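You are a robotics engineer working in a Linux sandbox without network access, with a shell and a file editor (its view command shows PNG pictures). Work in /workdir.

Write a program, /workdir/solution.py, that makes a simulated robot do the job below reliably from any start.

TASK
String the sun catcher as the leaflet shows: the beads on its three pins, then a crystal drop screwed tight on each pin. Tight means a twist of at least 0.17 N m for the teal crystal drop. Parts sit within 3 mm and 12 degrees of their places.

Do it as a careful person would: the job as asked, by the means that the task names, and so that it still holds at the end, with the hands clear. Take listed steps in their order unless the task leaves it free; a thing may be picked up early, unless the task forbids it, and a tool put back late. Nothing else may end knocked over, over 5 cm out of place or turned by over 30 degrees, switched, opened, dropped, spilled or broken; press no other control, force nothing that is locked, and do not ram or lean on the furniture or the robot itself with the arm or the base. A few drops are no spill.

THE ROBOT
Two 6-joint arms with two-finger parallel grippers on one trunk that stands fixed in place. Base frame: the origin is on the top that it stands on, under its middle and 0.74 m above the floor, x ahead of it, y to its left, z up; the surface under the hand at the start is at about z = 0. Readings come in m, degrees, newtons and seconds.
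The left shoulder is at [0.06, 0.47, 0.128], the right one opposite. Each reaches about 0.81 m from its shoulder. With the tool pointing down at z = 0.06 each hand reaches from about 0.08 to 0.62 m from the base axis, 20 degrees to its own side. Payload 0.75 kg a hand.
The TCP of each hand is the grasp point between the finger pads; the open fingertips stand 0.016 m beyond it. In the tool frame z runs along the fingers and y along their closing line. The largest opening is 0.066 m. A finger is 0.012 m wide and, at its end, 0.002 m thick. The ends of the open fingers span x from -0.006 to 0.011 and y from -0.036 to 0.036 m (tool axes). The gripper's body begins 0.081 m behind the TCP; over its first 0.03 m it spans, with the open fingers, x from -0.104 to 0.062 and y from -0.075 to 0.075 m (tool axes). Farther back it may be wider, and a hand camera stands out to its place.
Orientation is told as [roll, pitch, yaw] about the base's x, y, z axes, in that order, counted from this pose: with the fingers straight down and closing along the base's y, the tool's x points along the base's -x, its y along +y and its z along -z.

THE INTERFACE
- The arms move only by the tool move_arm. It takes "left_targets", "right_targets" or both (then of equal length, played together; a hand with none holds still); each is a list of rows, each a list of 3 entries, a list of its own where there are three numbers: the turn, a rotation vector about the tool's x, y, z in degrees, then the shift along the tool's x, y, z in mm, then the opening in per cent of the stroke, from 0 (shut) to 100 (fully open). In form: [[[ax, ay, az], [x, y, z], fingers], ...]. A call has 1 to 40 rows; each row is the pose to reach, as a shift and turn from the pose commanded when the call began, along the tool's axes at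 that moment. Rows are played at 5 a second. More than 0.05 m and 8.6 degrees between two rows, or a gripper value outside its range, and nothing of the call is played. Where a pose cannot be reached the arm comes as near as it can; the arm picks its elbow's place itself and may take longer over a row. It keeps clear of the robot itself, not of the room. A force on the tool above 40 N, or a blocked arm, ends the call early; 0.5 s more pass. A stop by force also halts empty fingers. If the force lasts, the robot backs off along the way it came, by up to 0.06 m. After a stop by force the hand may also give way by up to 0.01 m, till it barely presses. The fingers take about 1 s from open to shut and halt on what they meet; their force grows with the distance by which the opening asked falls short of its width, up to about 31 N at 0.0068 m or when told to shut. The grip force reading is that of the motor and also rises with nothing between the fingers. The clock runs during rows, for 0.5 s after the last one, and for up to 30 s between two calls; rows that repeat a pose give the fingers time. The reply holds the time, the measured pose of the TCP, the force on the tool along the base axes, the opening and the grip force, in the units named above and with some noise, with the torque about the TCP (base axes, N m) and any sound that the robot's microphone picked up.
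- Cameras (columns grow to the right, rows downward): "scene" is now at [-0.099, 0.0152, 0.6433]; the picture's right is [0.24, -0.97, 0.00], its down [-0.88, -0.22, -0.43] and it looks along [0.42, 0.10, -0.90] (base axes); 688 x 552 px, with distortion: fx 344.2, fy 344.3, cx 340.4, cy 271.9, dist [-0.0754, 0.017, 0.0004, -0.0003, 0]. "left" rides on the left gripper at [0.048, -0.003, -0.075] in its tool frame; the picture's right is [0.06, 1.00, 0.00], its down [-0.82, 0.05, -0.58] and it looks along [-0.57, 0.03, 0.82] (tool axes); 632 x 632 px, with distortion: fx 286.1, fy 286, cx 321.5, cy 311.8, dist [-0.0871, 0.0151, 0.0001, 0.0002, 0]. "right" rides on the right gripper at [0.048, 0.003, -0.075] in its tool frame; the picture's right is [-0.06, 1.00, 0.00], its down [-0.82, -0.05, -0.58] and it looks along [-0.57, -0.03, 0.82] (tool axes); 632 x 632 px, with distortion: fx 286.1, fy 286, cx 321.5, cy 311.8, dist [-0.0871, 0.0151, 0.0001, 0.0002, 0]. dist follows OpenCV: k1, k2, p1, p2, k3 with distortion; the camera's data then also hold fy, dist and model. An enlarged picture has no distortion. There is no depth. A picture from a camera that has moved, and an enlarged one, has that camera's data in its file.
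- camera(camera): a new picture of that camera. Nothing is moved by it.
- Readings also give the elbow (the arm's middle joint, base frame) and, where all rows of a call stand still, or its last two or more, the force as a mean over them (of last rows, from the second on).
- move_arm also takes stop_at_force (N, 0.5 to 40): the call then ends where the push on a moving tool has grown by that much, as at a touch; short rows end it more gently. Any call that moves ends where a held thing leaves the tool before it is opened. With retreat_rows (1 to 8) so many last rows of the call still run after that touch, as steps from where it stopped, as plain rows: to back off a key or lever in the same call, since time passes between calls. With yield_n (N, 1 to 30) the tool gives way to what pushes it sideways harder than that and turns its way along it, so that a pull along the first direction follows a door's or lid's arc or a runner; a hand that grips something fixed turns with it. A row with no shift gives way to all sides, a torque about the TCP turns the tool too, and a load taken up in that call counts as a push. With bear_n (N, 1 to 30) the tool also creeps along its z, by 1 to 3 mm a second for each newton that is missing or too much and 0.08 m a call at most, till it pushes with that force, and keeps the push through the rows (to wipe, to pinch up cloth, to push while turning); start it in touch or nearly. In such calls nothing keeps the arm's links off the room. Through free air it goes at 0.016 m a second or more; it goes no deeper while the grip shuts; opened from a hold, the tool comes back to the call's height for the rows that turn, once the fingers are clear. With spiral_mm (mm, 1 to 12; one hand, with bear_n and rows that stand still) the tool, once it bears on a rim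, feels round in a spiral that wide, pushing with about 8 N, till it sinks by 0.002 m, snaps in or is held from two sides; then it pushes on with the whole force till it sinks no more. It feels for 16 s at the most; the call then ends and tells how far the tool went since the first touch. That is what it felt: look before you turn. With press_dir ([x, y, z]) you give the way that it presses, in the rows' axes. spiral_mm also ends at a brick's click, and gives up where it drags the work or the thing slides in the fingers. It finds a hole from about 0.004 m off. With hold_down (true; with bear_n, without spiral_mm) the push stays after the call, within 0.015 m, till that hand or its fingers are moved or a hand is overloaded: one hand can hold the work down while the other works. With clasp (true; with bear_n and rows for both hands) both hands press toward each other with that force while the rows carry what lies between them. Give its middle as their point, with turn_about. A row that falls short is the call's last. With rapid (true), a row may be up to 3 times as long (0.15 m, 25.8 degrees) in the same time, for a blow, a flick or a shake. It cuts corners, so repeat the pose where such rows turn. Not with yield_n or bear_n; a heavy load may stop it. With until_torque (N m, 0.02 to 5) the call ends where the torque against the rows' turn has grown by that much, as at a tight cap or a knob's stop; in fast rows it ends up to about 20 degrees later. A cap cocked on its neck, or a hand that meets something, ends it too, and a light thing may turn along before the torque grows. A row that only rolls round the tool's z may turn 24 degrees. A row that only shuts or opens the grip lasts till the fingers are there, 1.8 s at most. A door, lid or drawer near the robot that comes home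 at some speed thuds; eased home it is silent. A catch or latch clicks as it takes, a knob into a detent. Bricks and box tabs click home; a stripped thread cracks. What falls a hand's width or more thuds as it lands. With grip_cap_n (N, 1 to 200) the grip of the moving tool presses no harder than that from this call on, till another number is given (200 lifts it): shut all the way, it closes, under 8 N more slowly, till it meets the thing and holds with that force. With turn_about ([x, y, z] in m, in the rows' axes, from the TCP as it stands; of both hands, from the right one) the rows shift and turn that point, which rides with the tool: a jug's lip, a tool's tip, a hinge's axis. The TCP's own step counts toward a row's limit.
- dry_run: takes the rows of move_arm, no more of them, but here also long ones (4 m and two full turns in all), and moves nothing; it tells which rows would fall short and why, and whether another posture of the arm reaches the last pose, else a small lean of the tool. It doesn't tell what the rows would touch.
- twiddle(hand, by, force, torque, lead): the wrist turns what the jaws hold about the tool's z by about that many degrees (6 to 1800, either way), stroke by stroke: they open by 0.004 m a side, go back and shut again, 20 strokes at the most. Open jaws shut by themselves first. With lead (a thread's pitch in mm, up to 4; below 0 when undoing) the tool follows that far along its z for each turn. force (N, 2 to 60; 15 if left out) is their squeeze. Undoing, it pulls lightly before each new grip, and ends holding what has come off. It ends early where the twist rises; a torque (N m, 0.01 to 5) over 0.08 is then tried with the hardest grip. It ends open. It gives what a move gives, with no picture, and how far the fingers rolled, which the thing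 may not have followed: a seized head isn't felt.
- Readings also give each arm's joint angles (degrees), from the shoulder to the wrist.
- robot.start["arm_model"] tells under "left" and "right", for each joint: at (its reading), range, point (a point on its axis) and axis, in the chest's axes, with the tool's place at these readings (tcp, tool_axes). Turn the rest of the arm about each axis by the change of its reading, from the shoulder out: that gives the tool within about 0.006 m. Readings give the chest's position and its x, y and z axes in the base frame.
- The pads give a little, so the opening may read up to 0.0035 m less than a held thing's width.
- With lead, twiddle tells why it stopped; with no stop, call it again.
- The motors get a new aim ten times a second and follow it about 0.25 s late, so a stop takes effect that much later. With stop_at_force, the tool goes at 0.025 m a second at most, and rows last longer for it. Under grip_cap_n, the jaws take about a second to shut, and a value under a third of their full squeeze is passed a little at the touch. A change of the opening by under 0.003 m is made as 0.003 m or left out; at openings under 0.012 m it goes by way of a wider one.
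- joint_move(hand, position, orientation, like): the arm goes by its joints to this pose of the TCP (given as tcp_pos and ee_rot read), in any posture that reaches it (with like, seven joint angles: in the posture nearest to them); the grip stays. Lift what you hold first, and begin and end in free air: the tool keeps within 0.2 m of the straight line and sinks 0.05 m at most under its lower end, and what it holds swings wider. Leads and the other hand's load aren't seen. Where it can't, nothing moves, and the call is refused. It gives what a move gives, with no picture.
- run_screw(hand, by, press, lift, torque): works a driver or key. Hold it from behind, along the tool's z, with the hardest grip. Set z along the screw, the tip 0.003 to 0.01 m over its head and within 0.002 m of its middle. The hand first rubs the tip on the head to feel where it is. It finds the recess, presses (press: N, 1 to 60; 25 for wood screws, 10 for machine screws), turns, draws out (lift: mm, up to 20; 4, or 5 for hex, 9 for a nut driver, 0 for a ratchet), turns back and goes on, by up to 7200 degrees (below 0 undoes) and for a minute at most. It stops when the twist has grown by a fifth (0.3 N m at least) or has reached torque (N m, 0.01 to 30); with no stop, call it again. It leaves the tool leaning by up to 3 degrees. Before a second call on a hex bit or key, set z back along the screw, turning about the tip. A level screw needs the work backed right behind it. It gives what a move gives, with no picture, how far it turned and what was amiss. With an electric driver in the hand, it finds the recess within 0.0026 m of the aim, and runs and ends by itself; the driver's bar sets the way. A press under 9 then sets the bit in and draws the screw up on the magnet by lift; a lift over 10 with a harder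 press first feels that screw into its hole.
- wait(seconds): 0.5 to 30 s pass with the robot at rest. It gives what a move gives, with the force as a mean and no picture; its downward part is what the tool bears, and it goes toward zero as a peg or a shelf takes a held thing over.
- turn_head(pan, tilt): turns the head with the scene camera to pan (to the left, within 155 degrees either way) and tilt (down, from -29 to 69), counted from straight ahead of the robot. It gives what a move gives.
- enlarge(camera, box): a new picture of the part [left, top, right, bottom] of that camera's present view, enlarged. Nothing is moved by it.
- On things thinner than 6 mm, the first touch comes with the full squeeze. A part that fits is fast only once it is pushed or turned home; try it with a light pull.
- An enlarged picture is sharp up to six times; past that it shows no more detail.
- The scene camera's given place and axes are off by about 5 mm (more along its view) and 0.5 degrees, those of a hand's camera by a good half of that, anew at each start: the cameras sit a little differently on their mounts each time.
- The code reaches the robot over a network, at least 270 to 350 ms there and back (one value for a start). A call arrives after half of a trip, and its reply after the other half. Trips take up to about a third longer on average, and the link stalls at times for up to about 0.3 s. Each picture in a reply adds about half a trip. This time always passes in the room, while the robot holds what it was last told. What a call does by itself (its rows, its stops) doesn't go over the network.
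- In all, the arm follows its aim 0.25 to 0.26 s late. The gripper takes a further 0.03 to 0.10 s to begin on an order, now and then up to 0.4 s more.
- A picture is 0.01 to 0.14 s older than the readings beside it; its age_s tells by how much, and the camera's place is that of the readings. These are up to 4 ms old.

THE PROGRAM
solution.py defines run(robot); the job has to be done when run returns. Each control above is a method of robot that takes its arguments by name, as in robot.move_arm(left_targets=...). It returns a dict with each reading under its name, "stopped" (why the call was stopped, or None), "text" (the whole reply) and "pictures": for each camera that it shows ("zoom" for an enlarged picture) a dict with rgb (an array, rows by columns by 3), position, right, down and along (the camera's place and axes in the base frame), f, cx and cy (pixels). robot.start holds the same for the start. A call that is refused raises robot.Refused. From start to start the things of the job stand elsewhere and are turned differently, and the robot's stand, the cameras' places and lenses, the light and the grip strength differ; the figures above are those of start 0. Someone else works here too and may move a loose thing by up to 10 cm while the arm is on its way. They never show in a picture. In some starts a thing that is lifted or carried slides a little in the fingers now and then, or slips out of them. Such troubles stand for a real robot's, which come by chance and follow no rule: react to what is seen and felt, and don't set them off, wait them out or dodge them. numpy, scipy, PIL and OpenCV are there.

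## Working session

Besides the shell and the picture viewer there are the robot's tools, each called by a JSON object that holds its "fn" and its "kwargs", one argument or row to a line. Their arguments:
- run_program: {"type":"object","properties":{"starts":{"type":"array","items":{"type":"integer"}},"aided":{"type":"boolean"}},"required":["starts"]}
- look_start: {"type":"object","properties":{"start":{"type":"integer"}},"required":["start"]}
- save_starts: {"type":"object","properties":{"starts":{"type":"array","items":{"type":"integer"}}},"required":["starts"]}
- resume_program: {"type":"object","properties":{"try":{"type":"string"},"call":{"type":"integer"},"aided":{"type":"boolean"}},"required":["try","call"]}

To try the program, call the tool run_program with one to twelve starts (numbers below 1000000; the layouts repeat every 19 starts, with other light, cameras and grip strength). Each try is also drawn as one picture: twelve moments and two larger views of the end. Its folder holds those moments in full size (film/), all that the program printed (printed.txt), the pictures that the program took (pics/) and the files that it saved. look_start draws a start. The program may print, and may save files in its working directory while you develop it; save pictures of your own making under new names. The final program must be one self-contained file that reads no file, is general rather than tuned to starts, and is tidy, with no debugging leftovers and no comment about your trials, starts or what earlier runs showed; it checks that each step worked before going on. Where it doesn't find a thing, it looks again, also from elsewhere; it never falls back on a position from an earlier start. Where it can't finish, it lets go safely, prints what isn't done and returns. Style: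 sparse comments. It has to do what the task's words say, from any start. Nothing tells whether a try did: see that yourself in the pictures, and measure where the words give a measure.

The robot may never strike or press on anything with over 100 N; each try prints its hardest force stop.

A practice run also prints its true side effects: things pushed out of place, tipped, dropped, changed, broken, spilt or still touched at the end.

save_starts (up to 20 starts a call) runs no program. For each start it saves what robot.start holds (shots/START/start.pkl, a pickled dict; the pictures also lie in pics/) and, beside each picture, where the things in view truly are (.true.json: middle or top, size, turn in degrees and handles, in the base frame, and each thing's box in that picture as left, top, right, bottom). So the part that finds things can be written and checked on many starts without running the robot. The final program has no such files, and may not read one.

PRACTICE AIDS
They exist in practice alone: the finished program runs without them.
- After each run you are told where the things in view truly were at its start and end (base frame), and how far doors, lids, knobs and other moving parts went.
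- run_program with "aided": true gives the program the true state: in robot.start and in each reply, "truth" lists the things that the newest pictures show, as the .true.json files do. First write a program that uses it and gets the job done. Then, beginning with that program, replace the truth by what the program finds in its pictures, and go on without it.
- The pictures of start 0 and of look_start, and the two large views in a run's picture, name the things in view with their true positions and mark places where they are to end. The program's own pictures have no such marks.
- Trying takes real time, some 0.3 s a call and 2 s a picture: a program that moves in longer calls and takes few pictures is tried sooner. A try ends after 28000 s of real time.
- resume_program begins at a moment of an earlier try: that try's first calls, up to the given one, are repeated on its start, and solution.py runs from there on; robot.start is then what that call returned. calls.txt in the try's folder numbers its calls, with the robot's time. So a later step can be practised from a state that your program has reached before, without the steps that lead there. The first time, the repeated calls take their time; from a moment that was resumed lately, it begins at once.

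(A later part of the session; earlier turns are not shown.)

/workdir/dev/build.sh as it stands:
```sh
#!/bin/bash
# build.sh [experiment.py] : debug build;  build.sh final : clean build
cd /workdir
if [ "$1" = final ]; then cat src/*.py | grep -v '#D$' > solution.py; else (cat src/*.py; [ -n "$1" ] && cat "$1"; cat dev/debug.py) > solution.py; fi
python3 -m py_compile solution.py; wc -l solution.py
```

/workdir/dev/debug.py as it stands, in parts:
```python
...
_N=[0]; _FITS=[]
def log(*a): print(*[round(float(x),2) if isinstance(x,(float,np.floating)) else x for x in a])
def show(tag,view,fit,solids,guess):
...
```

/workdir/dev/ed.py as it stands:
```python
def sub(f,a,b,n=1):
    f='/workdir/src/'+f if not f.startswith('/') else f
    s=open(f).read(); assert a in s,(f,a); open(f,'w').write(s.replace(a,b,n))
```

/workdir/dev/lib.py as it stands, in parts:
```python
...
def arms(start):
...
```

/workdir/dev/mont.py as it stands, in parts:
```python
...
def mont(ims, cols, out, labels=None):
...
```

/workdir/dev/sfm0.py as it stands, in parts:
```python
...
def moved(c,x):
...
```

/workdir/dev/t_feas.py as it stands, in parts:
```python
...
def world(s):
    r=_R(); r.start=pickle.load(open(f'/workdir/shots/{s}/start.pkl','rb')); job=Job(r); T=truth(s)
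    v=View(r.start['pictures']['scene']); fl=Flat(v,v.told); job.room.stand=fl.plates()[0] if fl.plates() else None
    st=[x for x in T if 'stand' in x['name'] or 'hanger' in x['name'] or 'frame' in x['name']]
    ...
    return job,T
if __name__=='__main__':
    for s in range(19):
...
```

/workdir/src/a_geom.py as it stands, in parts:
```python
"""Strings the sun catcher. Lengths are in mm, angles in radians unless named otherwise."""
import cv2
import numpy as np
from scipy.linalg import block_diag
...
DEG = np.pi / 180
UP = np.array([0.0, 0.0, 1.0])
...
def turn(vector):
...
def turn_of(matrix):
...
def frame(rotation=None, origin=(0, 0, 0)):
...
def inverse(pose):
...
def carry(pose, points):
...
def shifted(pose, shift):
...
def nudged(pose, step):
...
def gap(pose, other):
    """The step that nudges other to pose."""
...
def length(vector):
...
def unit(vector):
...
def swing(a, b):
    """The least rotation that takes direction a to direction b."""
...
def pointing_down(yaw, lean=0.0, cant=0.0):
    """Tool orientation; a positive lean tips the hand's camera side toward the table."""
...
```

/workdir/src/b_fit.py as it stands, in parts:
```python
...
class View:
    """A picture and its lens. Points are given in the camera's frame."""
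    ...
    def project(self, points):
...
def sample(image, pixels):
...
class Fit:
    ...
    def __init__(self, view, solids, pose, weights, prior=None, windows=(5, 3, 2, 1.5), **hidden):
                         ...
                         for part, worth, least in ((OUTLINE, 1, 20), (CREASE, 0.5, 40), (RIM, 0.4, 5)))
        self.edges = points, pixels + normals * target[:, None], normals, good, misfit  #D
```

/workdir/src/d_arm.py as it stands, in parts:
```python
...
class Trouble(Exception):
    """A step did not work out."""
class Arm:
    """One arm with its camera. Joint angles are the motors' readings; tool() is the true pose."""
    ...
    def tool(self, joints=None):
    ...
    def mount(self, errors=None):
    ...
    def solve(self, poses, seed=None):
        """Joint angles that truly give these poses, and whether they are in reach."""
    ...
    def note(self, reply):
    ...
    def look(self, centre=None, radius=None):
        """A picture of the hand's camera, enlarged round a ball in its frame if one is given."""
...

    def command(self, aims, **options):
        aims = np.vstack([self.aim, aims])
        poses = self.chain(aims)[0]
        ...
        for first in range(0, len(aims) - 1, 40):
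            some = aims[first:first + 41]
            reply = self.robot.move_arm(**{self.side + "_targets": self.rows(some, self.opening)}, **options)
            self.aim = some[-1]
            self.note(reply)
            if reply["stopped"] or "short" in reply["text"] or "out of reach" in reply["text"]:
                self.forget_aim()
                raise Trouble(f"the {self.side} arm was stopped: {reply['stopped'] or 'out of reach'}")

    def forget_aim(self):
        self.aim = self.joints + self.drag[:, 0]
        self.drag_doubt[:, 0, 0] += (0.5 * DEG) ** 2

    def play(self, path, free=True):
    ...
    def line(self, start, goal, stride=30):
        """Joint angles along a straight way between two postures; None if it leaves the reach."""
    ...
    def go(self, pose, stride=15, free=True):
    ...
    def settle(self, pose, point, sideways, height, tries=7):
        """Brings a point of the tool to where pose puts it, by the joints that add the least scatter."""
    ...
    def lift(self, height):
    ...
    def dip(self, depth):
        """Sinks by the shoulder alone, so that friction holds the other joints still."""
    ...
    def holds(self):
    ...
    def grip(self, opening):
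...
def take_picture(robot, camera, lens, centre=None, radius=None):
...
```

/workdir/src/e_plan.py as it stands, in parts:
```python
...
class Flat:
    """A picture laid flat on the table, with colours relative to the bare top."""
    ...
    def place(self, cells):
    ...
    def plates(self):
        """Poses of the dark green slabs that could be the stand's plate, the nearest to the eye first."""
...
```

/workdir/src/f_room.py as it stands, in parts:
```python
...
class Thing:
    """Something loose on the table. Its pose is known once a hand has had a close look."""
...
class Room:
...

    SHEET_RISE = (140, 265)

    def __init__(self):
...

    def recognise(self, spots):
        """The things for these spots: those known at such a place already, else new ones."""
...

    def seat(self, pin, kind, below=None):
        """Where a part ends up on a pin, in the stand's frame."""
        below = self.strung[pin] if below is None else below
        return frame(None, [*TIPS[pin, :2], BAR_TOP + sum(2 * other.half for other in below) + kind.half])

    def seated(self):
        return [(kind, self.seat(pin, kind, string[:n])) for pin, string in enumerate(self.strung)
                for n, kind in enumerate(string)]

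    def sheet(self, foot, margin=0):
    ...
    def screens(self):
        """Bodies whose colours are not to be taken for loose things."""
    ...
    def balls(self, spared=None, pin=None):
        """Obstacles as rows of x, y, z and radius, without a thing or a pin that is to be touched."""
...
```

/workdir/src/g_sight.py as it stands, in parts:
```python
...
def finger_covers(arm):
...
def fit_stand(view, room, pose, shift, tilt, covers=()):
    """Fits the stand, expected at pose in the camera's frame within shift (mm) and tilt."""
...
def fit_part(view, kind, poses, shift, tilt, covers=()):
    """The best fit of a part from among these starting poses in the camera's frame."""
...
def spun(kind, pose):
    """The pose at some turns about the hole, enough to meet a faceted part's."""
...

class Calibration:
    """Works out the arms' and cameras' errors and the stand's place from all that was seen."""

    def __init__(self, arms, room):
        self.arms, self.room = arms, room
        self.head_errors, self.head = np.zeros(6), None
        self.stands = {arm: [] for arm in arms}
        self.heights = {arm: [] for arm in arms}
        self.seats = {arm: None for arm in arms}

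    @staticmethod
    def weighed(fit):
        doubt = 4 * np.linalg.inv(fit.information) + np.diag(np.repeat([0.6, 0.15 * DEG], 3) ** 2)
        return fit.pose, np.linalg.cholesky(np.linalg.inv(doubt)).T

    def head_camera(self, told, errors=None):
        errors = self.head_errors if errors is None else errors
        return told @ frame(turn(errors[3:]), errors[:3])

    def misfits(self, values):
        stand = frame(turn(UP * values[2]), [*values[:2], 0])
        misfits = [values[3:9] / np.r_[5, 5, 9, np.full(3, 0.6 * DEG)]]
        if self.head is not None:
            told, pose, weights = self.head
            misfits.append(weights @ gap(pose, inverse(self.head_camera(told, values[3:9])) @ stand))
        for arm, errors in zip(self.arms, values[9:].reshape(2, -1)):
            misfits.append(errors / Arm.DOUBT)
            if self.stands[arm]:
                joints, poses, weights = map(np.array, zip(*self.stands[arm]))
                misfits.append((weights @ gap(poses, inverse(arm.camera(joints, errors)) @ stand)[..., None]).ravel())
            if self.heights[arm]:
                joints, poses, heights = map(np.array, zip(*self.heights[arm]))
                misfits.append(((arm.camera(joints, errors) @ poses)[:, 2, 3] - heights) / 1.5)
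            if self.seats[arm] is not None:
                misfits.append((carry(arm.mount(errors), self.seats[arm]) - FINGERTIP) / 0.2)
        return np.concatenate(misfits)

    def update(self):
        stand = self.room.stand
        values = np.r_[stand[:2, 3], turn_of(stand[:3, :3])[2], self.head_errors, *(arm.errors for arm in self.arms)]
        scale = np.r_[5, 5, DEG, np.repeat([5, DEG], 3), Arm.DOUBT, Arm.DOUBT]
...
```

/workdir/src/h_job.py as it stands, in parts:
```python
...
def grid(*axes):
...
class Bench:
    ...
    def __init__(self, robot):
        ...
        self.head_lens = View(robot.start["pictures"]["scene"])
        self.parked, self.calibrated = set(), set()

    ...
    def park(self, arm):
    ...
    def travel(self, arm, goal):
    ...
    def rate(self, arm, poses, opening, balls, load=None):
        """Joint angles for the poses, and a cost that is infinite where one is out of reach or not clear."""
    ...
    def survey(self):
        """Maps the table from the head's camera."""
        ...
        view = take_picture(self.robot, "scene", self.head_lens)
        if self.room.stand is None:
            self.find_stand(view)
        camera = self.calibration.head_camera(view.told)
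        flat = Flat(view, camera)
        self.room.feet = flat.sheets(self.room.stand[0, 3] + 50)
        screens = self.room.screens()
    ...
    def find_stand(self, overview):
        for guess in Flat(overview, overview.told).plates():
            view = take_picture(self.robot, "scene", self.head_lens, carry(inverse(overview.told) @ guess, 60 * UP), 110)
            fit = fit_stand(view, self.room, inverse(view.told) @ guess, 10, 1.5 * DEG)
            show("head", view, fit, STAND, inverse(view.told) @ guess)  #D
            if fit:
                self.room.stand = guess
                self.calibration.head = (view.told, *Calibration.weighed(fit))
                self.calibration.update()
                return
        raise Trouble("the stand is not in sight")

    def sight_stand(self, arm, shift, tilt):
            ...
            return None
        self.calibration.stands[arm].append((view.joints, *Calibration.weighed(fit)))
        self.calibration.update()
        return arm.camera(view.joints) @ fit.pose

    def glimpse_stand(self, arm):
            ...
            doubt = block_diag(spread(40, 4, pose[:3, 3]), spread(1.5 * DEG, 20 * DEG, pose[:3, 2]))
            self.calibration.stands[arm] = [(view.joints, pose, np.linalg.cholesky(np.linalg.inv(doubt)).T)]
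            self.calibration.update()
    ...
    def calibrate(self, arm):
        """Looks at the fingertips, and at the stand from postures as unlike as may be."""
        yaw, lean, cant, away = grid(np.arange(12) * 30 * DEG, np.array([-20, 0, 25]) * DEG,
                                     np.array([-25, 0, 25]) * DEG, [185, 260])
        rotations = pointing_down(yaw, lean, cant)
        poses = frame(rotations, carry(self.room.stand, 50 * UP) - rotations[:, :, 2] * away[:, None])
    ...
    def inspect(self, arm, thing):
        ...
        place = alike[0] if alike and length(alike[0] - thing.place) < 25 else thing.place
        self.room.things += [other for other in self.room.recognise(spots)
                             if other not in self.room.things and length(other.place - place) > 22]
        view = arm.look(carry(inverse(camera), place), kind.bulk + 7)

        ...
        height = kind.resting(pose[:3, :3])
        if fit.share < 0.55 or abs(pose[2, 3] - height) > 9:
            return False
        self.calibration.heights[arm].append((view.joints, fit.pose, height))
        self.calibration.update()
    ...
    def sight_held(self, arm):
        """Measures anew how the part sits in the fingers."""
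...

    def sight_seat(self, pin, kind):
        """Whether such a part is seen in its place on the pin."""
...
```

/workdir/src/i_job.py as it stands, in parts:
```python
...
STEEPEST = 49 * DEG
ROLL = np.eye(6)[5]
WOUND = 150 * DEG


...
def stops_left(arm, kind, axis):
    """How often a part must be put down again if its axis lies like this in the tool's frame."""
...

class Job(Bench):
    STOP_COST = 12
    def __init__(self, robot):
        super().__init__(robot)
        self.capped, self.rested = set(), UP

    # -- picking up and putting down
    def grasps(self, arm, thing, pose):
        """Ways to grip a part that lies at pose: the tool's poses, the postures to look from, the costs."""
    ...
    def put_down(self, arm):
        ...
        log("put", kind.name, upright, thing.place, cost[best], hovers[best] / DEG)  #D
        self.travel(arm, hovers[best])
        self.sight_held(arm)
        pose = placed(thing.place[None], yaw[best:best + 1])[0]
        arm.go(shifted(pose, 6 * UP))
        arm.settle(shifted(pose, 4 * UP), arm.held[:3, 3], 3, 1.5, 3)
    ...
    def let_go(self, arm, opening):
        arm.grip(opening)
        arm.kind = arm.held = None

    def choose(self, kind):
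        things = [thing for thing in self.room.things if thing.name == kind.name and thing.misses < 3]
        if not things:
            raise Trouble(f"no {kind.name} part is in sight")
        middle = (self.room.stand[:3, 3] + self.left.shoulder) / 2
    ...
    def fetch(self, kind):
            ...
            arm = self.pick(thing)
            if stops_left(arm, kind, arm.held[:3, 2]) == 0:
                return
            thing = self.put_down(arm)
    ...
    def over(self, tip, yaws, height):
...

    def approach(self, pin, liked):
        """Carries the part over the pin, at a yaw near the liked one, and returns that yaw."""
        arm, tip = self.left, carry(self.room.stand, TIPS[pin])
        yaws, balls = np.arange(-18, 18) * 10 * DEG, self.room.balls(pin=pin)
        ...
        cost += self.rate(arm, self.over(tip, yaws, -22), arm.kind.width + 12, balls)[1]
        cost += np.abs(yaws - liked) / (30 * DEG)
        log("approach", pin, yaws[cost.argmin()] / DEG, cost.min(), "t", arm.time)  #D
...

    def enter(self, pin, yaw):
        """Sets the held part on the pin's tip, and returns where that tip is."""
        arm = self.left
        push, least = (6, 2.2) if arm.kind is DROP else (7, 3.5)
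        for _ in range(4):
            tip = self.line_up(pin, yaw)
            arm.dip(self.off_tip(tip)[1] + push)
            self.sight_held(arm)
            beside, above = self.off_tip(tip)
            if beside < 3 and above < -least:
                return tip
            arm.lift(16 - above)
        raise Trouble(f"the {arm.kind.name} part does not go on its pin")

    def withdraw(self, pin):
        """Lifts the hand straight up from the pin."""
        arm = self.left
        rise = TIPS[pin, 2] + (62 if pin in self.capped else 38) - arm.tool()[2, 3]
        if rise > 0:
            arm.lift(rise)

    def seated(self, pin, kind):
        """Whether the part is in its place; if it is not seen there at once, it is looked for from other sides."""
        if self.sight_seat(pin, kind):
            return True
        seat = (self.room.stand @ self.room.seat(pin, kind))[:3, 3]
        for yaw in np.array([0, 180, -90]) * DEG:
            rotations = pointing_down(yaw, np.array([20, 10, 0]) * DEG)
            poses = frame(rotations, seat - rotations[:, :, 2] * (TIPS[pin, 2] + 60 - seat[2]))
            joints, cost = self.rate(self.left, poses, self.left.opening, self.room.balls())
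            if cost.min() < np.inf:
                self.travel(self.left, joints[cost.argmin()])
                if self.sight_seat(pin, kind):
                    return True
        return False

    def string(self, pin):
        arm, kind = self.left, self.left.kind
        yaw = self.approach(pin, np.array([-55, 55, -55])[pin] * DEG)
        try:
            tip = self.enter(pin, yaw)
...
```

View /workdir/view/b.png

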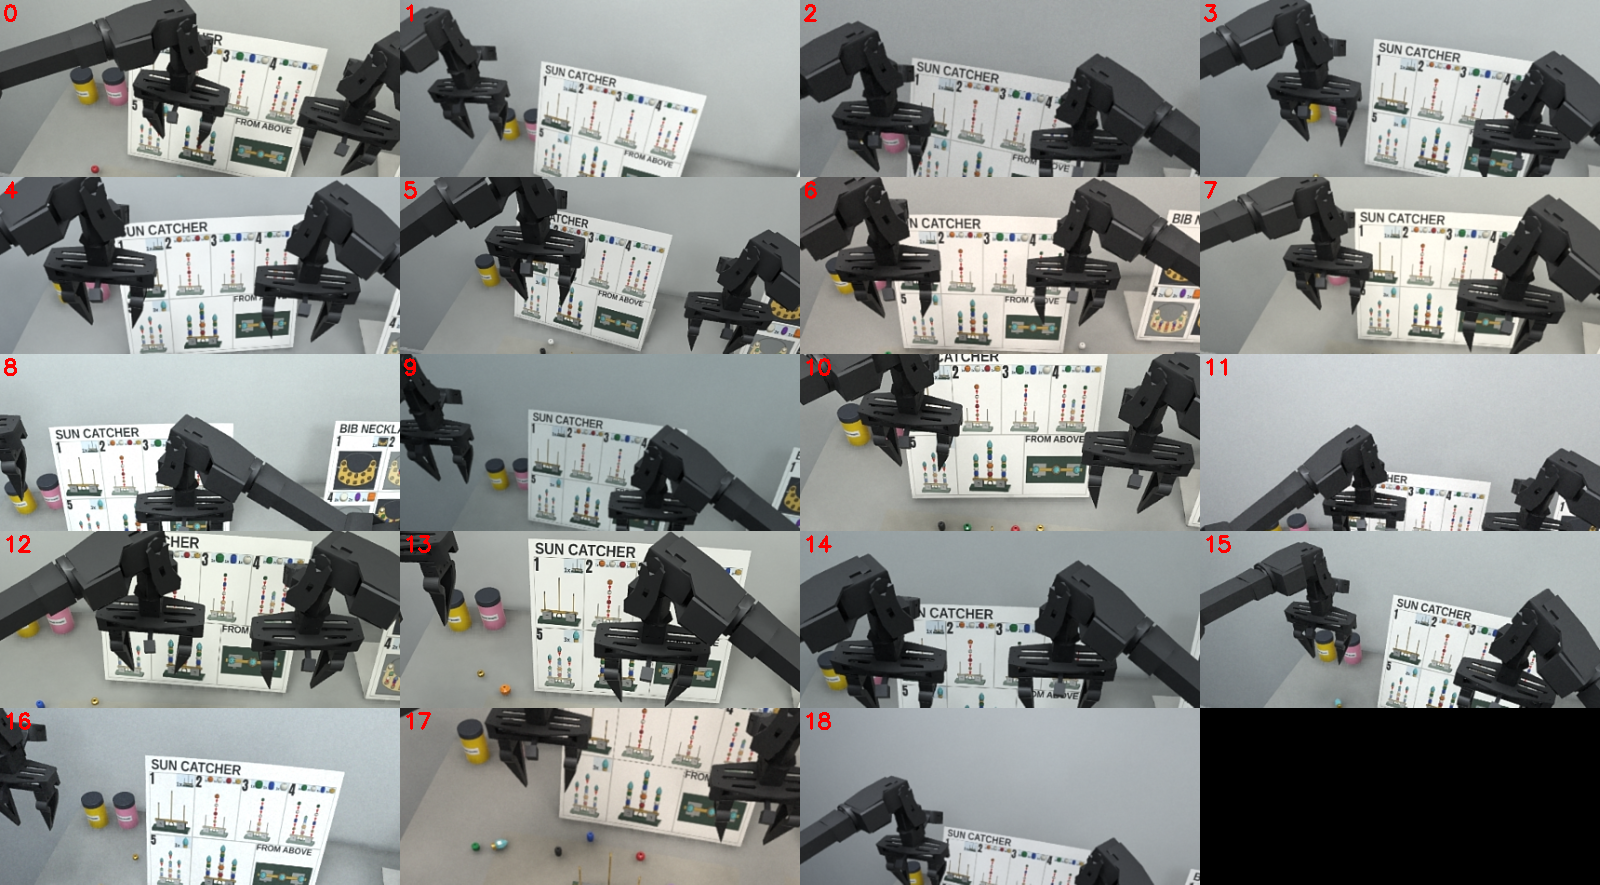

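```bash
cd /workdir; cat > dev/t_feas2.py <<'E'
src=open('/workdir/dev/t_feas.py').read().split("if __name__")[0]; exec(src)
ims=[]
for s in range(19):
    job,T=world(s); v=View(job.robot.start['pictures']['scene']); fl=Flat(v,v.told)
    spots=fl.spots(job.room.screens()); out=[]
    for n,p in spots:
        if n in('teal','purple','black') and p[1]>job.room.stand[1,3]-390 and p[0]<590 and all(length(p-t.place)>20 for t in job.room.things): job.room.things.append(Thing(n,p))
    for t in job.room.things:
        if t.name=='teal' and t.pose is None:
            cs=[]
            for h in range(0,360,60):
                pose=frame(turn(UP*h*DEG)@turn([0,90*DEG,0]),[*t.place[:2],10])
                cs.append(min(job.grasps(a,t,pose)[2].min() for a in job.arms))
            out.append('(%.0f,%.0f) %s'%(*t.place[:2],' '.join('%.0f'%c for c in cs)))
    print(s,job.room.stand[:2,3].round(),'; '.join(out))
    if s in (0,5,10,12,13,16,17,15):
        cells=np.stack(np.indices((620,1040)),-1); P=fl.place(cells); P[...,2]=0
        im=sample(v.rgb,v.project(carry(inverse(v.told),P)))[::-1,::-1,::-1].copy()
        c=lambda p:(int(1039-(p[1]+700)/1.25),int(619-(p[0]+90)/1.25))
        for f in job.room.feet: cv2.line(im,c(f[0]),c(f[1]),(0,0,255),2)
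        for t in job.room.things: cv2.circle(im,c(t.place),14,(0,255,0),1)
        im=im[:400,:560].copy(); cv2.putText(im,str(s),(3,20),0,0.7,(0,0,255),2); ims.append(cv2.resize(im,(400,286)))
mont(ims,4,'/workdir/view/b.png')
E
time python3 dev/t_feas2.py
```

```text
0 [239. 114.] (286,-77) 19 18 25 17 24 17; (204,301) 17 17 25 17 19 25
1 [234. 104.] (281,354) 17 18 25 24 20 22; (228,364) 24 19 25 24 18 25
2 [290.  56.] (300,271) 17 17 18 17 17 20; (115,353) 19 29 25 29 18 18
3 [280.  58.] (407,350) 17 17 17 17 17 18; (305,297) 18 17 20 17 18 20
4 [293.  61.] (388,114) 24 19 22 24 24 25; (158,229) 18 17 24 17 16 21
5 [287. 167.] (432,38) 26 28 18 17 18 27; (311,304) 17 17 18 18 24 25
6 [291.  60.] (381,112) 25 25 25 25 25 25; (107,71) 24 18 17 24 24 17
7 [292.  61.] (377,238) 24 24 18 24 24 20; (179,274) 19 17 24 17 18 19
8 [294.  68.] (278,388) 17 17 17 24 17 18; (41,257) 17 25 17 18 18 20
9 [287.  69.] (355,355) 19 17 18 17 17 18; (175,400) 17 37 25 25 25 17
10 [283.  62.] (175,-44) 18 24 17 24 20 18; (69,115) 17 17 17 21 25 19
11 [236.  60.] (165,305) 17 18 24 17 18 18; (163,381) 18 30 26 25 18 18
12 [282.  68.] (384,87) 24 17 25 24 24 18; (267,222) 19 18 25 18 24 25
13 [289.  65.] (374,77) 24 19 25 24 25 18; (285,207) 17 17 24 17 25 24
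14 [296.  68.] (146,339) 20 26 24 24 18 20; (102,240) 18 17 24 17 18 17
15 [281. 114.] (464,401) 17 17 17 24 17 25; (197,40) 25 25 17 25 16 19
16 [236.  59.] (97,270) 17 18 24 18 17 17; (96,-70) 18 17 24 25 18 17
17 [290.  63.] (398,324) 17 17 17 17 17 18; (170,8) 25 19 17 25 17 17
18 [290. 158.] (438,526) 17 17 18 24 18 25; (433,129) 25 25 18 25 17 25
real	0m30.995s
user	0m31.138s
sys	0m1.403s
```

View /workdir/view/b.png

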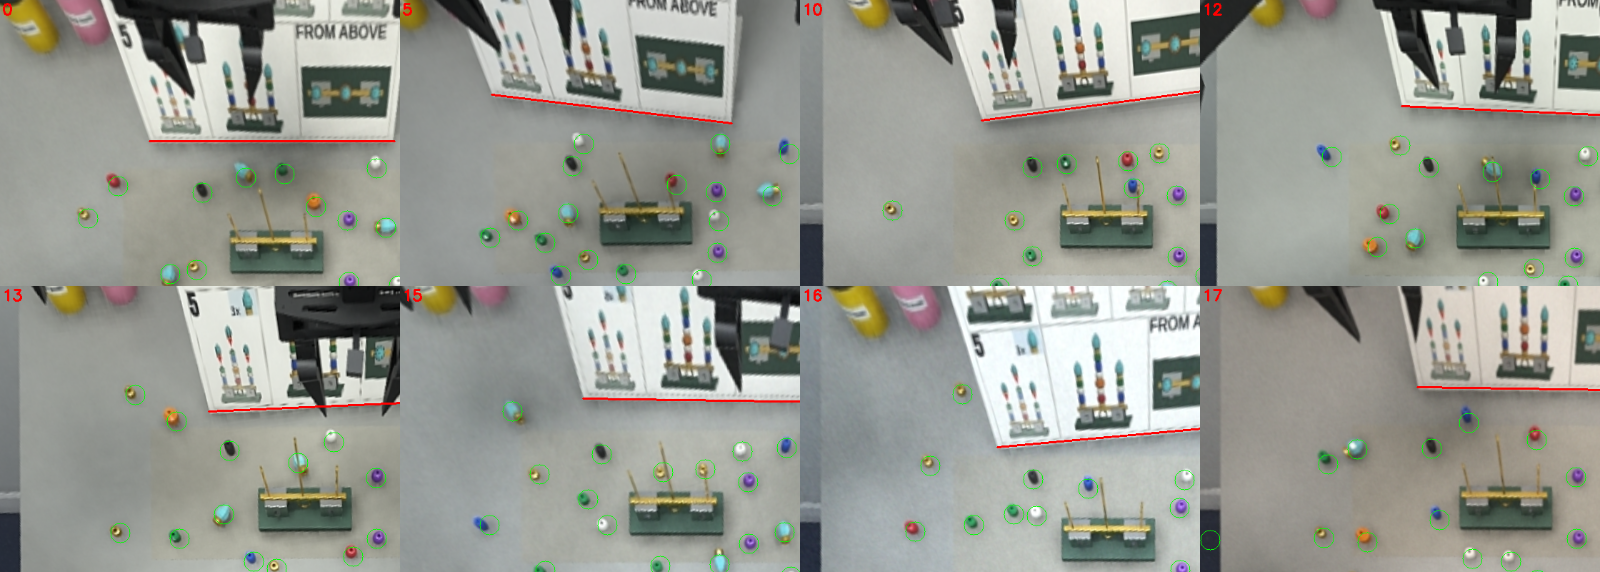

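```bash
cd /workdir; cp -r src dev/src_013; cat > /tmp/e1.py <<'E'
import sys; sys.path.insert(0,'/workdir/dev')
from ed import sub
D='/workdir/src/d_arm.py'; F='/workdir/src/f_room.py'; G='/workdir/src/g_sight.py'; H='/workdir/src/h_job.py'; I='/workdir/src/i_job.py'
sub(D,'''            some = aims[first:first + 41]
            reply = self.robot.move_arm(**{self.side + "_targets": self.rows(some, self.opening)}, **options)
            self.aim = some[-1]
            self.note(reply)
            if reply["stopped"] or "short" in reply["text"] or "out of reach" in reply["text"]:
                self.forget_aim()
                raise Trouble(f"the {self.side} arm was stopped: {reply['stopped'] or 'out of reach'}")

    def forget_aim(self):
        self.aim = self.joints + self.drag[:, 0]
        self.drag_doubt[:, 0, 0] += (0.5 * DEG) ** 2
''','''            some = aims[first:first + 41]
            self.send(self.rows(some, self.opening), some[-1])

    def roll(self, by, **options):
        """Turns the wrist alone, clockwise as seen from behind, and returns the torque that it then bears."""
        count = int(abs(by) / (23 * DEG)) + 1
        turns = by / DEG * np.minimum(np.arange(1, count + 3) / count, 1)
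        rows = [[[0, 0, spin], [0, 0, 0], 100 * self.opening / self.STROKE] for spin in turns.tolist()]
        self.send(rows, self.aim - by * np.eye(6)[5], **options)
        return self.twist
''')
sub(D,'''    def command(self, aims, **options):
''','''    def send(self, rows, aim, **options):
        reply = self.robot.move_arm(**{self.side + "_targets": rows}, **options)
        self.aim = aim
        self.note(reply)
        if reply["stopped"] or "short" in reply["text"] or "out of reach" in reply["text"]:
            self.aim = self.joints + self.drag[:, 0]
            self.drag_doubt[:, 0, 0] += (0.5 * DEG) ** 2
            raise Trouble(f"the {self.side} arm was stopped: {reply['stopped'] or 'out of reach'}")

    def command(self, aims):
''')
sub(F,'''    def seat(self, pin, kind, below=None):
        """Where a part ends up on a pin, in the stand's frame."""
        below = self.strung[pin] if below is None else below
        return frame(None, [*TIPS[pin, :2], BAR_TOP + sum(2 * other.half for other in below) + kind.half])

    def seated(self):
        return [(kind, self.seat(pin, kind, string[:n])) for pin, string in enumerate(self.strung)
                for n, kind in enumerate(string)]
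''','''    def is_near(self, thing):
        return length(thing.place - self.stand[:3, 3]) < self.KIT_REACH

    def loose(self, kind, near=True):
        return [thing for thing in self.things
                if thing.name == kind.name and thing.misses < 4 and self.is_near(thing) == near]

    def seat(self, pin, string):
        """Where the last part of a string sits on a pin, in the stand's frame."""
        return frame(None, [*TIPS[pin, :2], BAR_TOP + sum(2 * kind.half for kind in string) - string[-1].half])

    def top(self, pin):
        return self.stand @ self.seat(pin, self.strung[pin])

    def seated(self):
        return [(kind, self.seat(pin, string[:n + 1])) for pin, string in enumerate(self.strung)
                for n, kind in enumerate(string)]
''')
sub(F,"    SHEET_RISE = (140, 265)\n","    SHEET_RISE, KIT_REACH = (140, 265), 408\n")
s=open(G).read(); s=s[:s.index('class Calibration:')]+'''class Calibration:
    """Works out the arms' and cameras' errors and the stand's place from all that was seen."""

    def __init__(self, arms, room):
        self.arms, self.room = arms, room
        self.head_errors = np.zeros(6)
        # x, y and yaw of each place where the stand has stood; a sighting names its place by number.
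        self.places, self.heads = np.zeros((0, 3)), []
        self.stands = {arm: [] for arm in arms}
        self.heights = {arm: [] for arm in arms}
        self.seats = {arm: None for arm in arms}

    def sighting(self, source, pose, doubt):
        doubt = doubt + np.diag(np.repeat([0.6, 0.15 * DEG], 3) ** 2)
        return len(self.places) - 1, source, pose, np.linalg.cholesky(np.linalg.inv(doubt)).T

    def head_camera(self, told, errors=None):
        errors = self.head_errors if errors is None else errors
        return told @ frame(turn(errors[3:]), errors[:3])

    def note_head(self, view, fit):
        """Takes in the head's sight of the stand, if that is the first or the stand has moved."""
        pose = self.head_camera(view.told) @ fit.pose
        if self.heads:
            _, told, earlier, _ = self.heads[-1]
            change = gap(pose, self.head_camera(told) @ earlier)
            log("stand change", change[:3], change[3:] / DEG)  #D
            if length(np.cross(change[:3], unit(pose[:3, 3] - view.told[:3, 3]))) < 1.2 and abs(change[5]) < 0.7 * DEG:
                return
        self.places = np.vstack([self.places, [*pose[:2, 3], turn_of(pose[:3, :3])[2]]])
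        self.heads.append(self.sighting(view.told, fit.pose, fit.doubt()))
        self.update()

    @staticmethod
    def split(values):
        places = values[38:].reshape(-1, 3)
        return values[:6], values[6:38].reshape(2, 16), frame(turn(places * UP), places * [1, 1, 0])

    def misfits(self, values):
        head_errors, arm_errors, stands = self.split(values)

        def of_stand(sightings, camera, errors):
            places, sources, poses, weights = map(np.array, zip(*sightings))
            return (weights @ gap(poses, inverse(camera(sources, errors)) @ stands[places])[..., None]).ravel()

        misfits = [head_errors / np.r_[5, 5, 9, np.full(3, 0.6 * DEG)], of_stand(self.heads, self.head_camera, head_errors)]
        for arm, errors in zip(self.arms, arm_errors):
            misfits.append(errors / Arm.DOUBT)
            if self.stands[arm]:
                misfits.append(of_stand(self.stands[arm], arm.camera, errors))
            if self.heights[arm]:
                joints, poses, heights = map(np.array, zip(*self.heights[arm]))
                misfits.append(((arm.camera(joints, errors) @ poses)[:, 2, 3] - heights) / 1.5)
            if self.seats[arm] is not None:
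                misfits.append((carry(arm.mount(errors), self.seats[arm]) - FINGERTIP) / 0.2)
        return np.concatenate(misfits)

    def update(self):
        values = np.r_[self.head_errors, self.arms[0].errors, self.arms[1].errors, self.places.ravel()]
        scale = np.r_[np.repeat([5, DEG], 3), Arm.DOUBT, Arm.DOUBT, [5, 5, DEG] * len(self.places)]
        values = least_squares(self.misfits, values, x_scale=scale, loss="soft_l1", f_scale=2.5, ftol=1e-4).x
        self.head_errors, (self.arms[0].errors, self.arms[1].errors), stands = self.split(values)
        self.places, self.room.stand = values[38:].reshape(-1, 3), stands[-1]
'''
open(G,'w').write(s)
sub('/workdir/src/b_fit.py','''good, misfit  #D
''','''good, misfit  #D

    def doubt(self):
        return 4 * np.linalg.inv(self.information)
''')
sub(H,'''        if self.room.stand is None:
            self.find_stand(view)
        camera = self.calibration.head_camera(view.told)
        flat = Flat(view, camera)
''','''        if not self.find_stand(view) and self.room.stand is None:
            raise Trouble("the stand is not in sight")
        flat = Flat(view, self.calibration.head_camera(view.told))
''')
sub(H,'''        for guess in Flat(overview, overview.told).plates():
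            view = take_picture(self.robot, "scene", self.head_lens, carry(inverse(overview.told) @ guess, 60 * UP), 110)
            fit = fit_stand(view, self.room, inverse(view.told) @ guess, 10, 1.5 * DEG)
            show("head", view, fit, STAND, inverse(view.told) @ guess)  #D
            if fit:
                self.room.stand = guess
                self.calibration.head = (view.told, *Calibration.weighed(fit))
                self.calibration.update()
                return
        raise Trouble("the stand is not in sight")
''','''        camera = self.calibration.head_camera(overview.told)
        for place in Flat(overview, camera).plates() + ([] if self.room.stand is None else [self.room.stand]):
            guess = inverse(camera) @ place
            view = take_picture(self.robot, "scene", self.head_lens, carry(guess, 60 * UP), 110)
            guess = inverse(self.calibration.head_camera(view.told)) @ place
            fit = fit_stand(view, self.room, guess, 10, 1.5 * DEG)
            show("head", view, fit, STAND, guess)  #D
            if fit:
                self.calibration.note_head(view, fit)
                return True
        return False

    def search(self, kind):
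        """Looks over the table with the hands' cameras, from other sides each time, until such a part is seen."""
        self.searches += 1
        yaw, lean = grid(np.arange(12) * 30 * DEG, np.array([-20, 0]) * DEG)
        rotations = pointing_down(yaw, lean)
        for offset in ((100, 100), (-100, 120), (60, 320), (100, -130), (-110, -120), (40, -300)):
            arm, target = self.left if offset[1] > 0 else self.right, self.room.stand[:3, 3] + [*offset, 0]
            poses = frame(rotations, target - rotations @ carry(arm.mount(), 310 * UP))
            joints, cost = self.rate(arm, poses, arm.opening, self.room.balls() + [0, 0, 0, 15])
            cost += np.cos(yaw + 2.1 * self.searches) + lean
            if cost.min() == np.inf:
                continue
            self.calibrate(arm)
            try:
                self.travel(arm, joints[cost.argmin()])
            except Trouble:
                continue
            view = arm.look()
            self.room.add(Flat(view, arm.camera(view.joints)).spots(self.room.screens()))
            log("search", offset, [(t.place[:2], t.misses) for t in self.room.loose(kind)])  #D
            if self.room.loose(kind):
                return
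''')
sub(H,"self.parked, self.calibrated = set(), set()","self.parked, self.calibrated, self.searches = set(), set(), 0")
sub(H,'''        self.calibration.stands[arm].append((view.joints, *Calibration.weighed(fit)))
        self.calibration.update()
        return arm.camera(view.joints) @ fit.pose
''','''        self.calibration.stands[arm].append(self.calibration.sighting(view.joints, fit.pose, fit.doubt()))
        self.calibration.update()
        camera, leeway = arm.camera(view.joints), np.diag(np.repeat([0.9, 0.3 * DEG], 3) ** 2)
        expected = inverse(camera) @ self.room.stand
        return camera @ nudged(expected, leeway @ np.linalg.solve(leeway + fit.doubt(), gap(fit.pose, expected)))
''')
sub(H,"[(view.joints, pose, np.linalg.cholesky(np.linalg.inv(doubt)).T)]","[self.calibration.sighting(view.joints, pose, doubt)]")
sub(H,'''from postures as unlike as may be."""
''','''from postures as unlike as may be."""
        if arm in self.calibrated:
            return
''')
sub(H,'''        self.room.things += [other for other in self.room.recognise(spots)
                             if other not in self.room.things and length(other.place - place) > 22]
''','''        self.room.add([spot for spot in spots if length(spot[1] - place) > 22])
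''')
sub(F,'''    def is_near(self''','''    def add(self, spots):
        self.things += [thing for thing in self.recognise(spots) if thing not in self.things]

    def is_near(self''')
sub(H,'''        if fit.share < 0.55 or abs(pose[2, 3] - height) > 9:
            return False
''','''        stranger = not self.room.is_near(thing) and kind is not DROP and fit.rim_share < 0.5
        if fit.share < 0.55 or abs(pose[2, 3] - height) > 9 or stranger:
            return False
''')
s=open(H).read(); s=s[:s.index('    def sight_seat(')]+'''    def sight_top(self, pin, expected=None):
        """The pose of the top part on the pin, or None if it is not seen about where it belongs."""
        arm, kind = self.left, self.room.strung[pin][-1]
        expected = self.room.top(pin) if expected is None else expected
        view = arm.look(carry(inverse(arm.camera(arm.joints)), expected[:3, 3]), kind.bulk + 5)
        guess = inverse(arm.camera(view.joints)) @ expected
        fit = fit_part(view, kind, spun(kind, guess), 4, 4 * DEG, finger_covers(arm))
        show("top " + kind.name, view, fit, kind.solids, guess)  #D
        off, ray = gap(fit.pose, guess)[:3], unit(guess[:3, 3])
        log(" top", (arm.camera(view.joints) @ fit.pose)[:3, 3] - self.room.top(pin)[:3, 3], np.degrees(turn_of((arm.camera(view.joints) @ fit.pose)[:3, :3])[2]) % 45)  #D
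        if fit.share > 0.5 and length(np.cross(off, ray)) < (7 if kind is DROP else 2.5) and abs(off @ ray) < 7:
            return arm.camera(view.joints) @ fit.pose
        return None
'''
open(H,'w').write(s)

sub(I,'''ROLL = np.eye(6)[5]
WOUND = 150 * DEG
''','''WOUND = 155 * DEG
# A drop runs freely down its thread for at least this far, and must bear before the second.
FREE_RUN, LONGEST_RUN = 5.2 * 360 * DEG, 10 * 360 * DEG
# Twists in N m beyond the idle wrist's: first felt, tight with a margin for the reading, aimed at.
FELT, TIGHT, FIRM = 0.1, 0.2, 0.27
''')
sub(I,'''class Job(Bench):''','''def sits_well(arm):
    centred = arm.kind is not DROP or length(arm.held[:2, 3]) < 2
    return centred and stops_left(arm, arm.kind, arm.held[:3, 2]) == 0


class Job(Bench):''')
sub(I,"        self.capped, self.rested = set(), UP\n","        self.rested, self.turned, self.twists, self.tight = UP, [0, 0, 0], [], set()\n")
sub(I,'''        arm.grip(opening)
        arm.kind = arm.held = None
''','''        arm.kind = arm.held = None
        arm.grip(opening)
''')
sub(I,'''        things = [thing for thing in self.room.things if thing.name == kind.name and thing.misses < 3]
        if not things:
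''','''        if not self.room.loose(kind):
            self.search(kind)
        things = self.room.loose(kind) or self.room.loose(kind, near=False)
        if not things:
''')
sub(I,"            if stops_left(arm, kind, arm.held[:3, 2]) == 0:\n","            if sits_well(arm):\n")
s=open(I).read(); s=s[:s.index('    def enter(self')]+'''    def enter(self, pin, yaw):
        """Lowers the held part onto the pin's tip, and returns where that tip is."""
        arm = self.left
        push, least = (6, 2.2) if arm.kind is DROP else (7, 3.5)
        for _ in range(4):
            tip = self.line_up(pin, yaw)
            if arm.kind is DROP and not sits_well(arm):
                raise Trouble("the drop has shifted in the fingers")
            arm.dip(self.off_tip(tip)[1] + push)
            self.sight_held(arm)
            beside, above = self.off_tip(tip)
            if beside < 3 and above < -least:
                return tip
            arm.lift(16 - above)
        raise Trouble(f"the {arm.kind.name} part does not go on its pin")

    def set_on(self, pin, kind):
        """Fetches a part and sets it on the pin. Returns the tool's pose at the tip, None if the part slipped there."""
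        self.fetch(kind)
        yaw = self.approach(pin)
        try:
            at_tip = self.over(self.enter(pin, yaw), yaw, 0)
        except Trouble:
            if self.left.holds():
                self.withdraw(pin)
                raise
            at_tip = None
        self.room.strung[pin].append(kind)
        return at_tip

    def withdraw(self, pin):
        """Lifts the hand straight up from the pin."""
        arm = self.left
        rise = TIPS[pin, 2] + (62 if DROP in self.room.strung[pin] else 38) - arm.tool()[2, 3]
        if rise > 0:
            arm.lift(rise)

    def release(self, pin):
        self.let_go(self.left, self.room.strung[pin][-1].width + 12)
        self.withdraw(pin)

    def look_round(self, pin):
        """Looks for the top part on the pin from other sides; its pose or None."""
        seat = self.room.top(pin)[:3, 3]
        for yaw in np.array([0, 180, -90]) * DEG:
            rotations = pointing_down(yaw, np.array([20, 10, 0]) * DEG)
            poses = frame(rotations, seat - rotations[:, :, 2] * (TIPS[pin, 2] + 65 - seat[2]))
            joints, cost = self.rate(self.left, poses, self.left.opening, self.room.balls())
            if cost.min() < np.inf:
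                self.travel(self.left, joints[cost.argmin()])
                pose = self.sight_top(pin)
                if pose is not None:
                    return pose
        return None

    def strayed(self, kind):
        """Whether more such parts lie on the table than are still needed."""
        self.survey()
        needed = sum(whole.count(kind) - strung.count(kind) for whole, strung in zip(STRINGS, self.room.strung))
        return len(self.room.loose(kind)) > needed

    def string(self, pin, count):
        """Makes sure that the pin holds the first count beads of its string."""
        strung, kind = self.room.strung[pin], STRINGS[pin][count - 1]
        if len(strung) < count:
            at_tip = self.set_on(pin, kind)
            self.threaded = at_tip is not None
            try:
                if self.threaded:
                    room = TIPS[pin, 2] - self.room.top(pin)[2, 3] + kind.half - 3
                    self.left.go(shifted(at_tip, -min(22 if pin else 50, room) * UP), 6, free=False)
            finally:
                self.release(pin)
            if self.sight_top(pin) is not None:
                return
        if self.look_round(pin) is None and (not self.threaded or self.strayed(kind)):
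            strung.pop()
            raise Trouble(f"the {kind.name} bead is not on its pin")

    # -- the drops

    def grip_drop(self, pin, expected):
        """Centres the open fingers on the drop that sits on the pin, and shuts them."""
        arm, drop = self.left, self.sight_top(pin, expected)
        if drop is None:
            raise Trouble("the drop is not made out on its pin")
        rotation = arm.tool()[:3, :3]
        arm.settle(frame(swing(rotation[:, 2], -UP) @ rotation, drop[:3, 3] + 7 * UP), 7 * UP, 0.6, 1.2)
        arm.kind, arm.held = DROP, inverse(arm.tool()) @ drop
        arm.grip(0)

    def regrip(self, pin):
        arm = self.left
        drop = frame(None, carry(arm.tool(), arm.held[:3, 3]))
        self.let_go(arm, DROP.width + 12)
        arm.roll(arm.joints[5] - WOUND)
        self.grip_drop(pin, drop)

    def return_to_drop(self, pin):
        arm = self.left
        self.let_go(arm, DROP.width + 12)
        drop = self.look_round(pin)
        if drop is None:
            self.room.strung[pin].pop()
            self.turned[pin] = 0
            raise Trouble("the drop is not on its pin")
        poses = frame(pointing_down(np.arange(12) * 30 * DEG), drop[:3, 3] + 7 * UP)
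        joints, cost = self.rate(arm, shifted(poses, 45 * UP), arm.opening, self.room.balls(pin=pin))
        best = (cost - joints[:, 5]).argmin()
        if cost[best] == np.inf:
            raise Trouble("the drop is out of reach")
        self.travel(arm, joints[best])
        arm.settle(shifted(poses[best], 45 * UP), 7 * UP, 1.5, 3, 3)
        arm.go(poses[best])
        return drop

    def run_down(self, pin):
        """Turns the drop down its thread, stroke by stroke, until the wrist feels it bear."""
        arm, step = self.left, 22 * DEG
        while self.turned[pin] < LONGEST_RUN:
            if arm.joints[5] < step - WOUND:
                self.regrip(pin)
            by = np.clip(FREE_RUN - self.turned[pin], step, arm.joints[5] + WOUND)
            self.turned[pin] += by
            try:
                self.twists.append(arm.roll(by, until_torque=FIRM) if by > 2 * step else arm.roll(by))
            except Trouble:
                log(" roll stop", arm.text[-200:])  #D
                return
            print("%.0f:%.2f" % (self.turned[pin] / DEG, self.twists[-1]), end=" ")  #D
            if self.twists[-1] > np.median(self.twists) + FELT:
                return
        raise Trouble("the drop does not come to bear")

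    def tighten(self, pin):
        """Twists the drop in short bites, as slipping fingers would drag the stand. Returns the twist reached."""
        idle, reached = np.median(self.twists or 0), 0
        for _ in range(4):
            self.regrip(pin)
            twists = []
            for _ in range(6):
                twists.append(self.left.roll(5 * DEG) - idle)
                print("%.2f" % twists[-1], end=" ")  #D
                if len(twists) >= 3:
                    reached = max(reached, np.mean(twists[-3:]))
                    if not FELT / 2 < reached < FIRM:
                        return reached
        return reached

    def screw(self, pin):
        """Makes sure that the pin has its drop, and that this is tight."""
        if pin in self.tight:
            return
        if DROP in self.room.strung[pin]:
            drop = self.return_to_drop(pin)
        else:
            drop = None if self.set_on(pin, DROP) is not None else self.room.top(pin)
        try:
            if drop is not None:
                self.let_go(self.left, DROP.width + 12)
                self.grip_drop(pin, drop)
            twist = 0
            while twist < FELT:
                self.run_down(pin)
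                twist = self.tighten(pin)
            log("\\nTWIST pin", pin, twist, "idle", np.median(self.twists), "t", self.left.time)  #D
            self.let_go(self.left, DROP.width + 12); self.sight_top(pin)  #D
            if twist < TIGHT:
                raise Trouble(f"the drop took a twist of only {twist:.2f} N m")
            self.tight.add(pin)
        finally:
            self.release(pin)
        self.survey()

    # -- the whole

    def prepare(self):
        pan, tilt = next(self.head_poses)
        self.robot.turn_head(pan=pan, tilt=tilt)
        self.survey()
        self.calibrate(self.left)
        self.room.things = []
        self.survey()

    def empty_hands(self):
        for arm in self.arms:
            if arm.holds():
                self.put_down(arm)
            elif arm.kind or arm.width < arm.opening - 3:
                self.let_go(arm, 36)

    def persist(self, step, *arguments):
        """Does a step; after any trouble it empties the hands, looks again and tries anew."""
        for attempt in range(8):
            try:
                if attempt and self.calibrated:
                    self.empty_hands()
                    self.survey()
                return step(*arguments)
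            except (Trouble, self.robot.Refused) as trouble:
                print(f"Trouble: {trouble}.")
        raise Trouble("the same step failed again and again")

    def stand_back(self):
        for action in (self.empty_hands, lambda: self.park(self.left), lambda: self.park(self.right)):
            try:
                action()
            except (Trouble, self.robot.Refused) as trouble:
                print(f"Trouble: {trouble}.")

    def undone(self):
        lines = []
        for pin, name in enumerate(("middle", "left", "right")):
            missing = [kind.name + " bead" for kind in STRINGS[pin][len(self.room.strung[pin]):]]
            missing += [] if pin in self.tight else ["tight drop"]
            if missing:
                lines.append(f"Not done: the {name} pin lacks its {', '.join(missing)}.")
        return lines


def run(robot):
    job = Job(robot)
    try:
        job.persist(job.prepare)
        for pin, string in enumerate(STRINGS):
            for count in range(1, len(string) + 1):
                job.persist(job.string, pin, count)
        # The middle drop goes on last: it would be in the way of the hand turning over a side pin.
        for pin in (1, 2, 0):
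            job.persist(job.screw, pin)
    except Trouble as trouble:
        print(f"Giving up: {trouble}.")
    job.stand_back()
    print("\\n".join(job.undone()) or "The sun catcher is strung and its drops are tight.")
'''
open(I,'w').write(s)
sub(I,'''    def approach(self, pin, liked):
        """Carries the part over the pin, at a yaw near the liked one, and returns that yaw."""
''','''    def approach(self, pin):
        """Carries the part over the pin, turned so that the camera sees the stand, and returns that yaw."""
''')
sub(I,"cost += np.abs(yaws - liked) / (30 * DEG)","cost += np.abs(yaws - (55 if pin == 1 else -55) * DEG) / (30 * DEG)")
sub(I,"        self.rested, self.turned, self.twists, self.tight = UP, [0, 0, 0], [], set()\n",
'''        self.head_poses = cycle([(5, 60), (20, 66), (-10, 55)])
        # Of the part in hand: which way was up when it lay, and whether it was seen to go on the pin.
        self.rested, self.threaded = UP, False
        # How far each drop was turned, what the wrist bore while drops ran down, the finished pins.
        self.turned, self.twists, self.tight = [0, 0, 0], [], set()
''')
sub('/workdir/src/a_geom.py','import cv2\n','from itertools import cycle\n\nimport cv2\n')
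E
python3 /tmp/e1.py && sed -i 's/^def log(\*a): print(/def log(*a): print(/' dev/debug.py && dev/build.sh && python3 -m pyflakes solution.py 2>/dev/null | head; grep -n "weighed\|capped\|sight_seat\|ROLL\|\.seat(" src/*.py
```

```text
1749 solution.py
src/f_room.py:52:        return self.stand @ self.seat(pin, self.strung[pin])
src/f_room.py:55:        return [(kind, self.seat(pin, string[:n + 1])) for pin, string in enumerate(self.strung)
```

```bash
cd /workdir; cat > /tmp/e2.py <<'E'
import sys; sys.path.insert(0,'/workdir/dev')
from ed import sub
I='/workdir/src/i_job.py'
sub(I,'''        self.travel(arm, hovers[best])
        self.sight_held(arm)
''','''        self.travel(arm, hovers[best])
        with suppress(Trouble):
            self.sight_held(arm)
''')
sub('/workdir/src/a_geom.py','from itertools','from contextlib import suppress\nfrom itertools')
E
python3 /tmp/e2.py; cat > dev/exp7.py <<'E'

def run(robot):
    job=Job(robot)
    job.persist(job.prepare)
    job.persist(job.string,0,1)
    keep=job.room.things; job.room.things=[t for t in keep if t.name!='white']; job.search(WHITE)
    job.room.strung=[list(s) for s in STRINGS]
    job.persist(job.screw,0)
    job.tight.clear(); job.persist(job.screw,0)
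    job.stand_back(); print(job.undone())
E
dev/build.sh dev/exp7.py
```

```text
1761 solution.py
```

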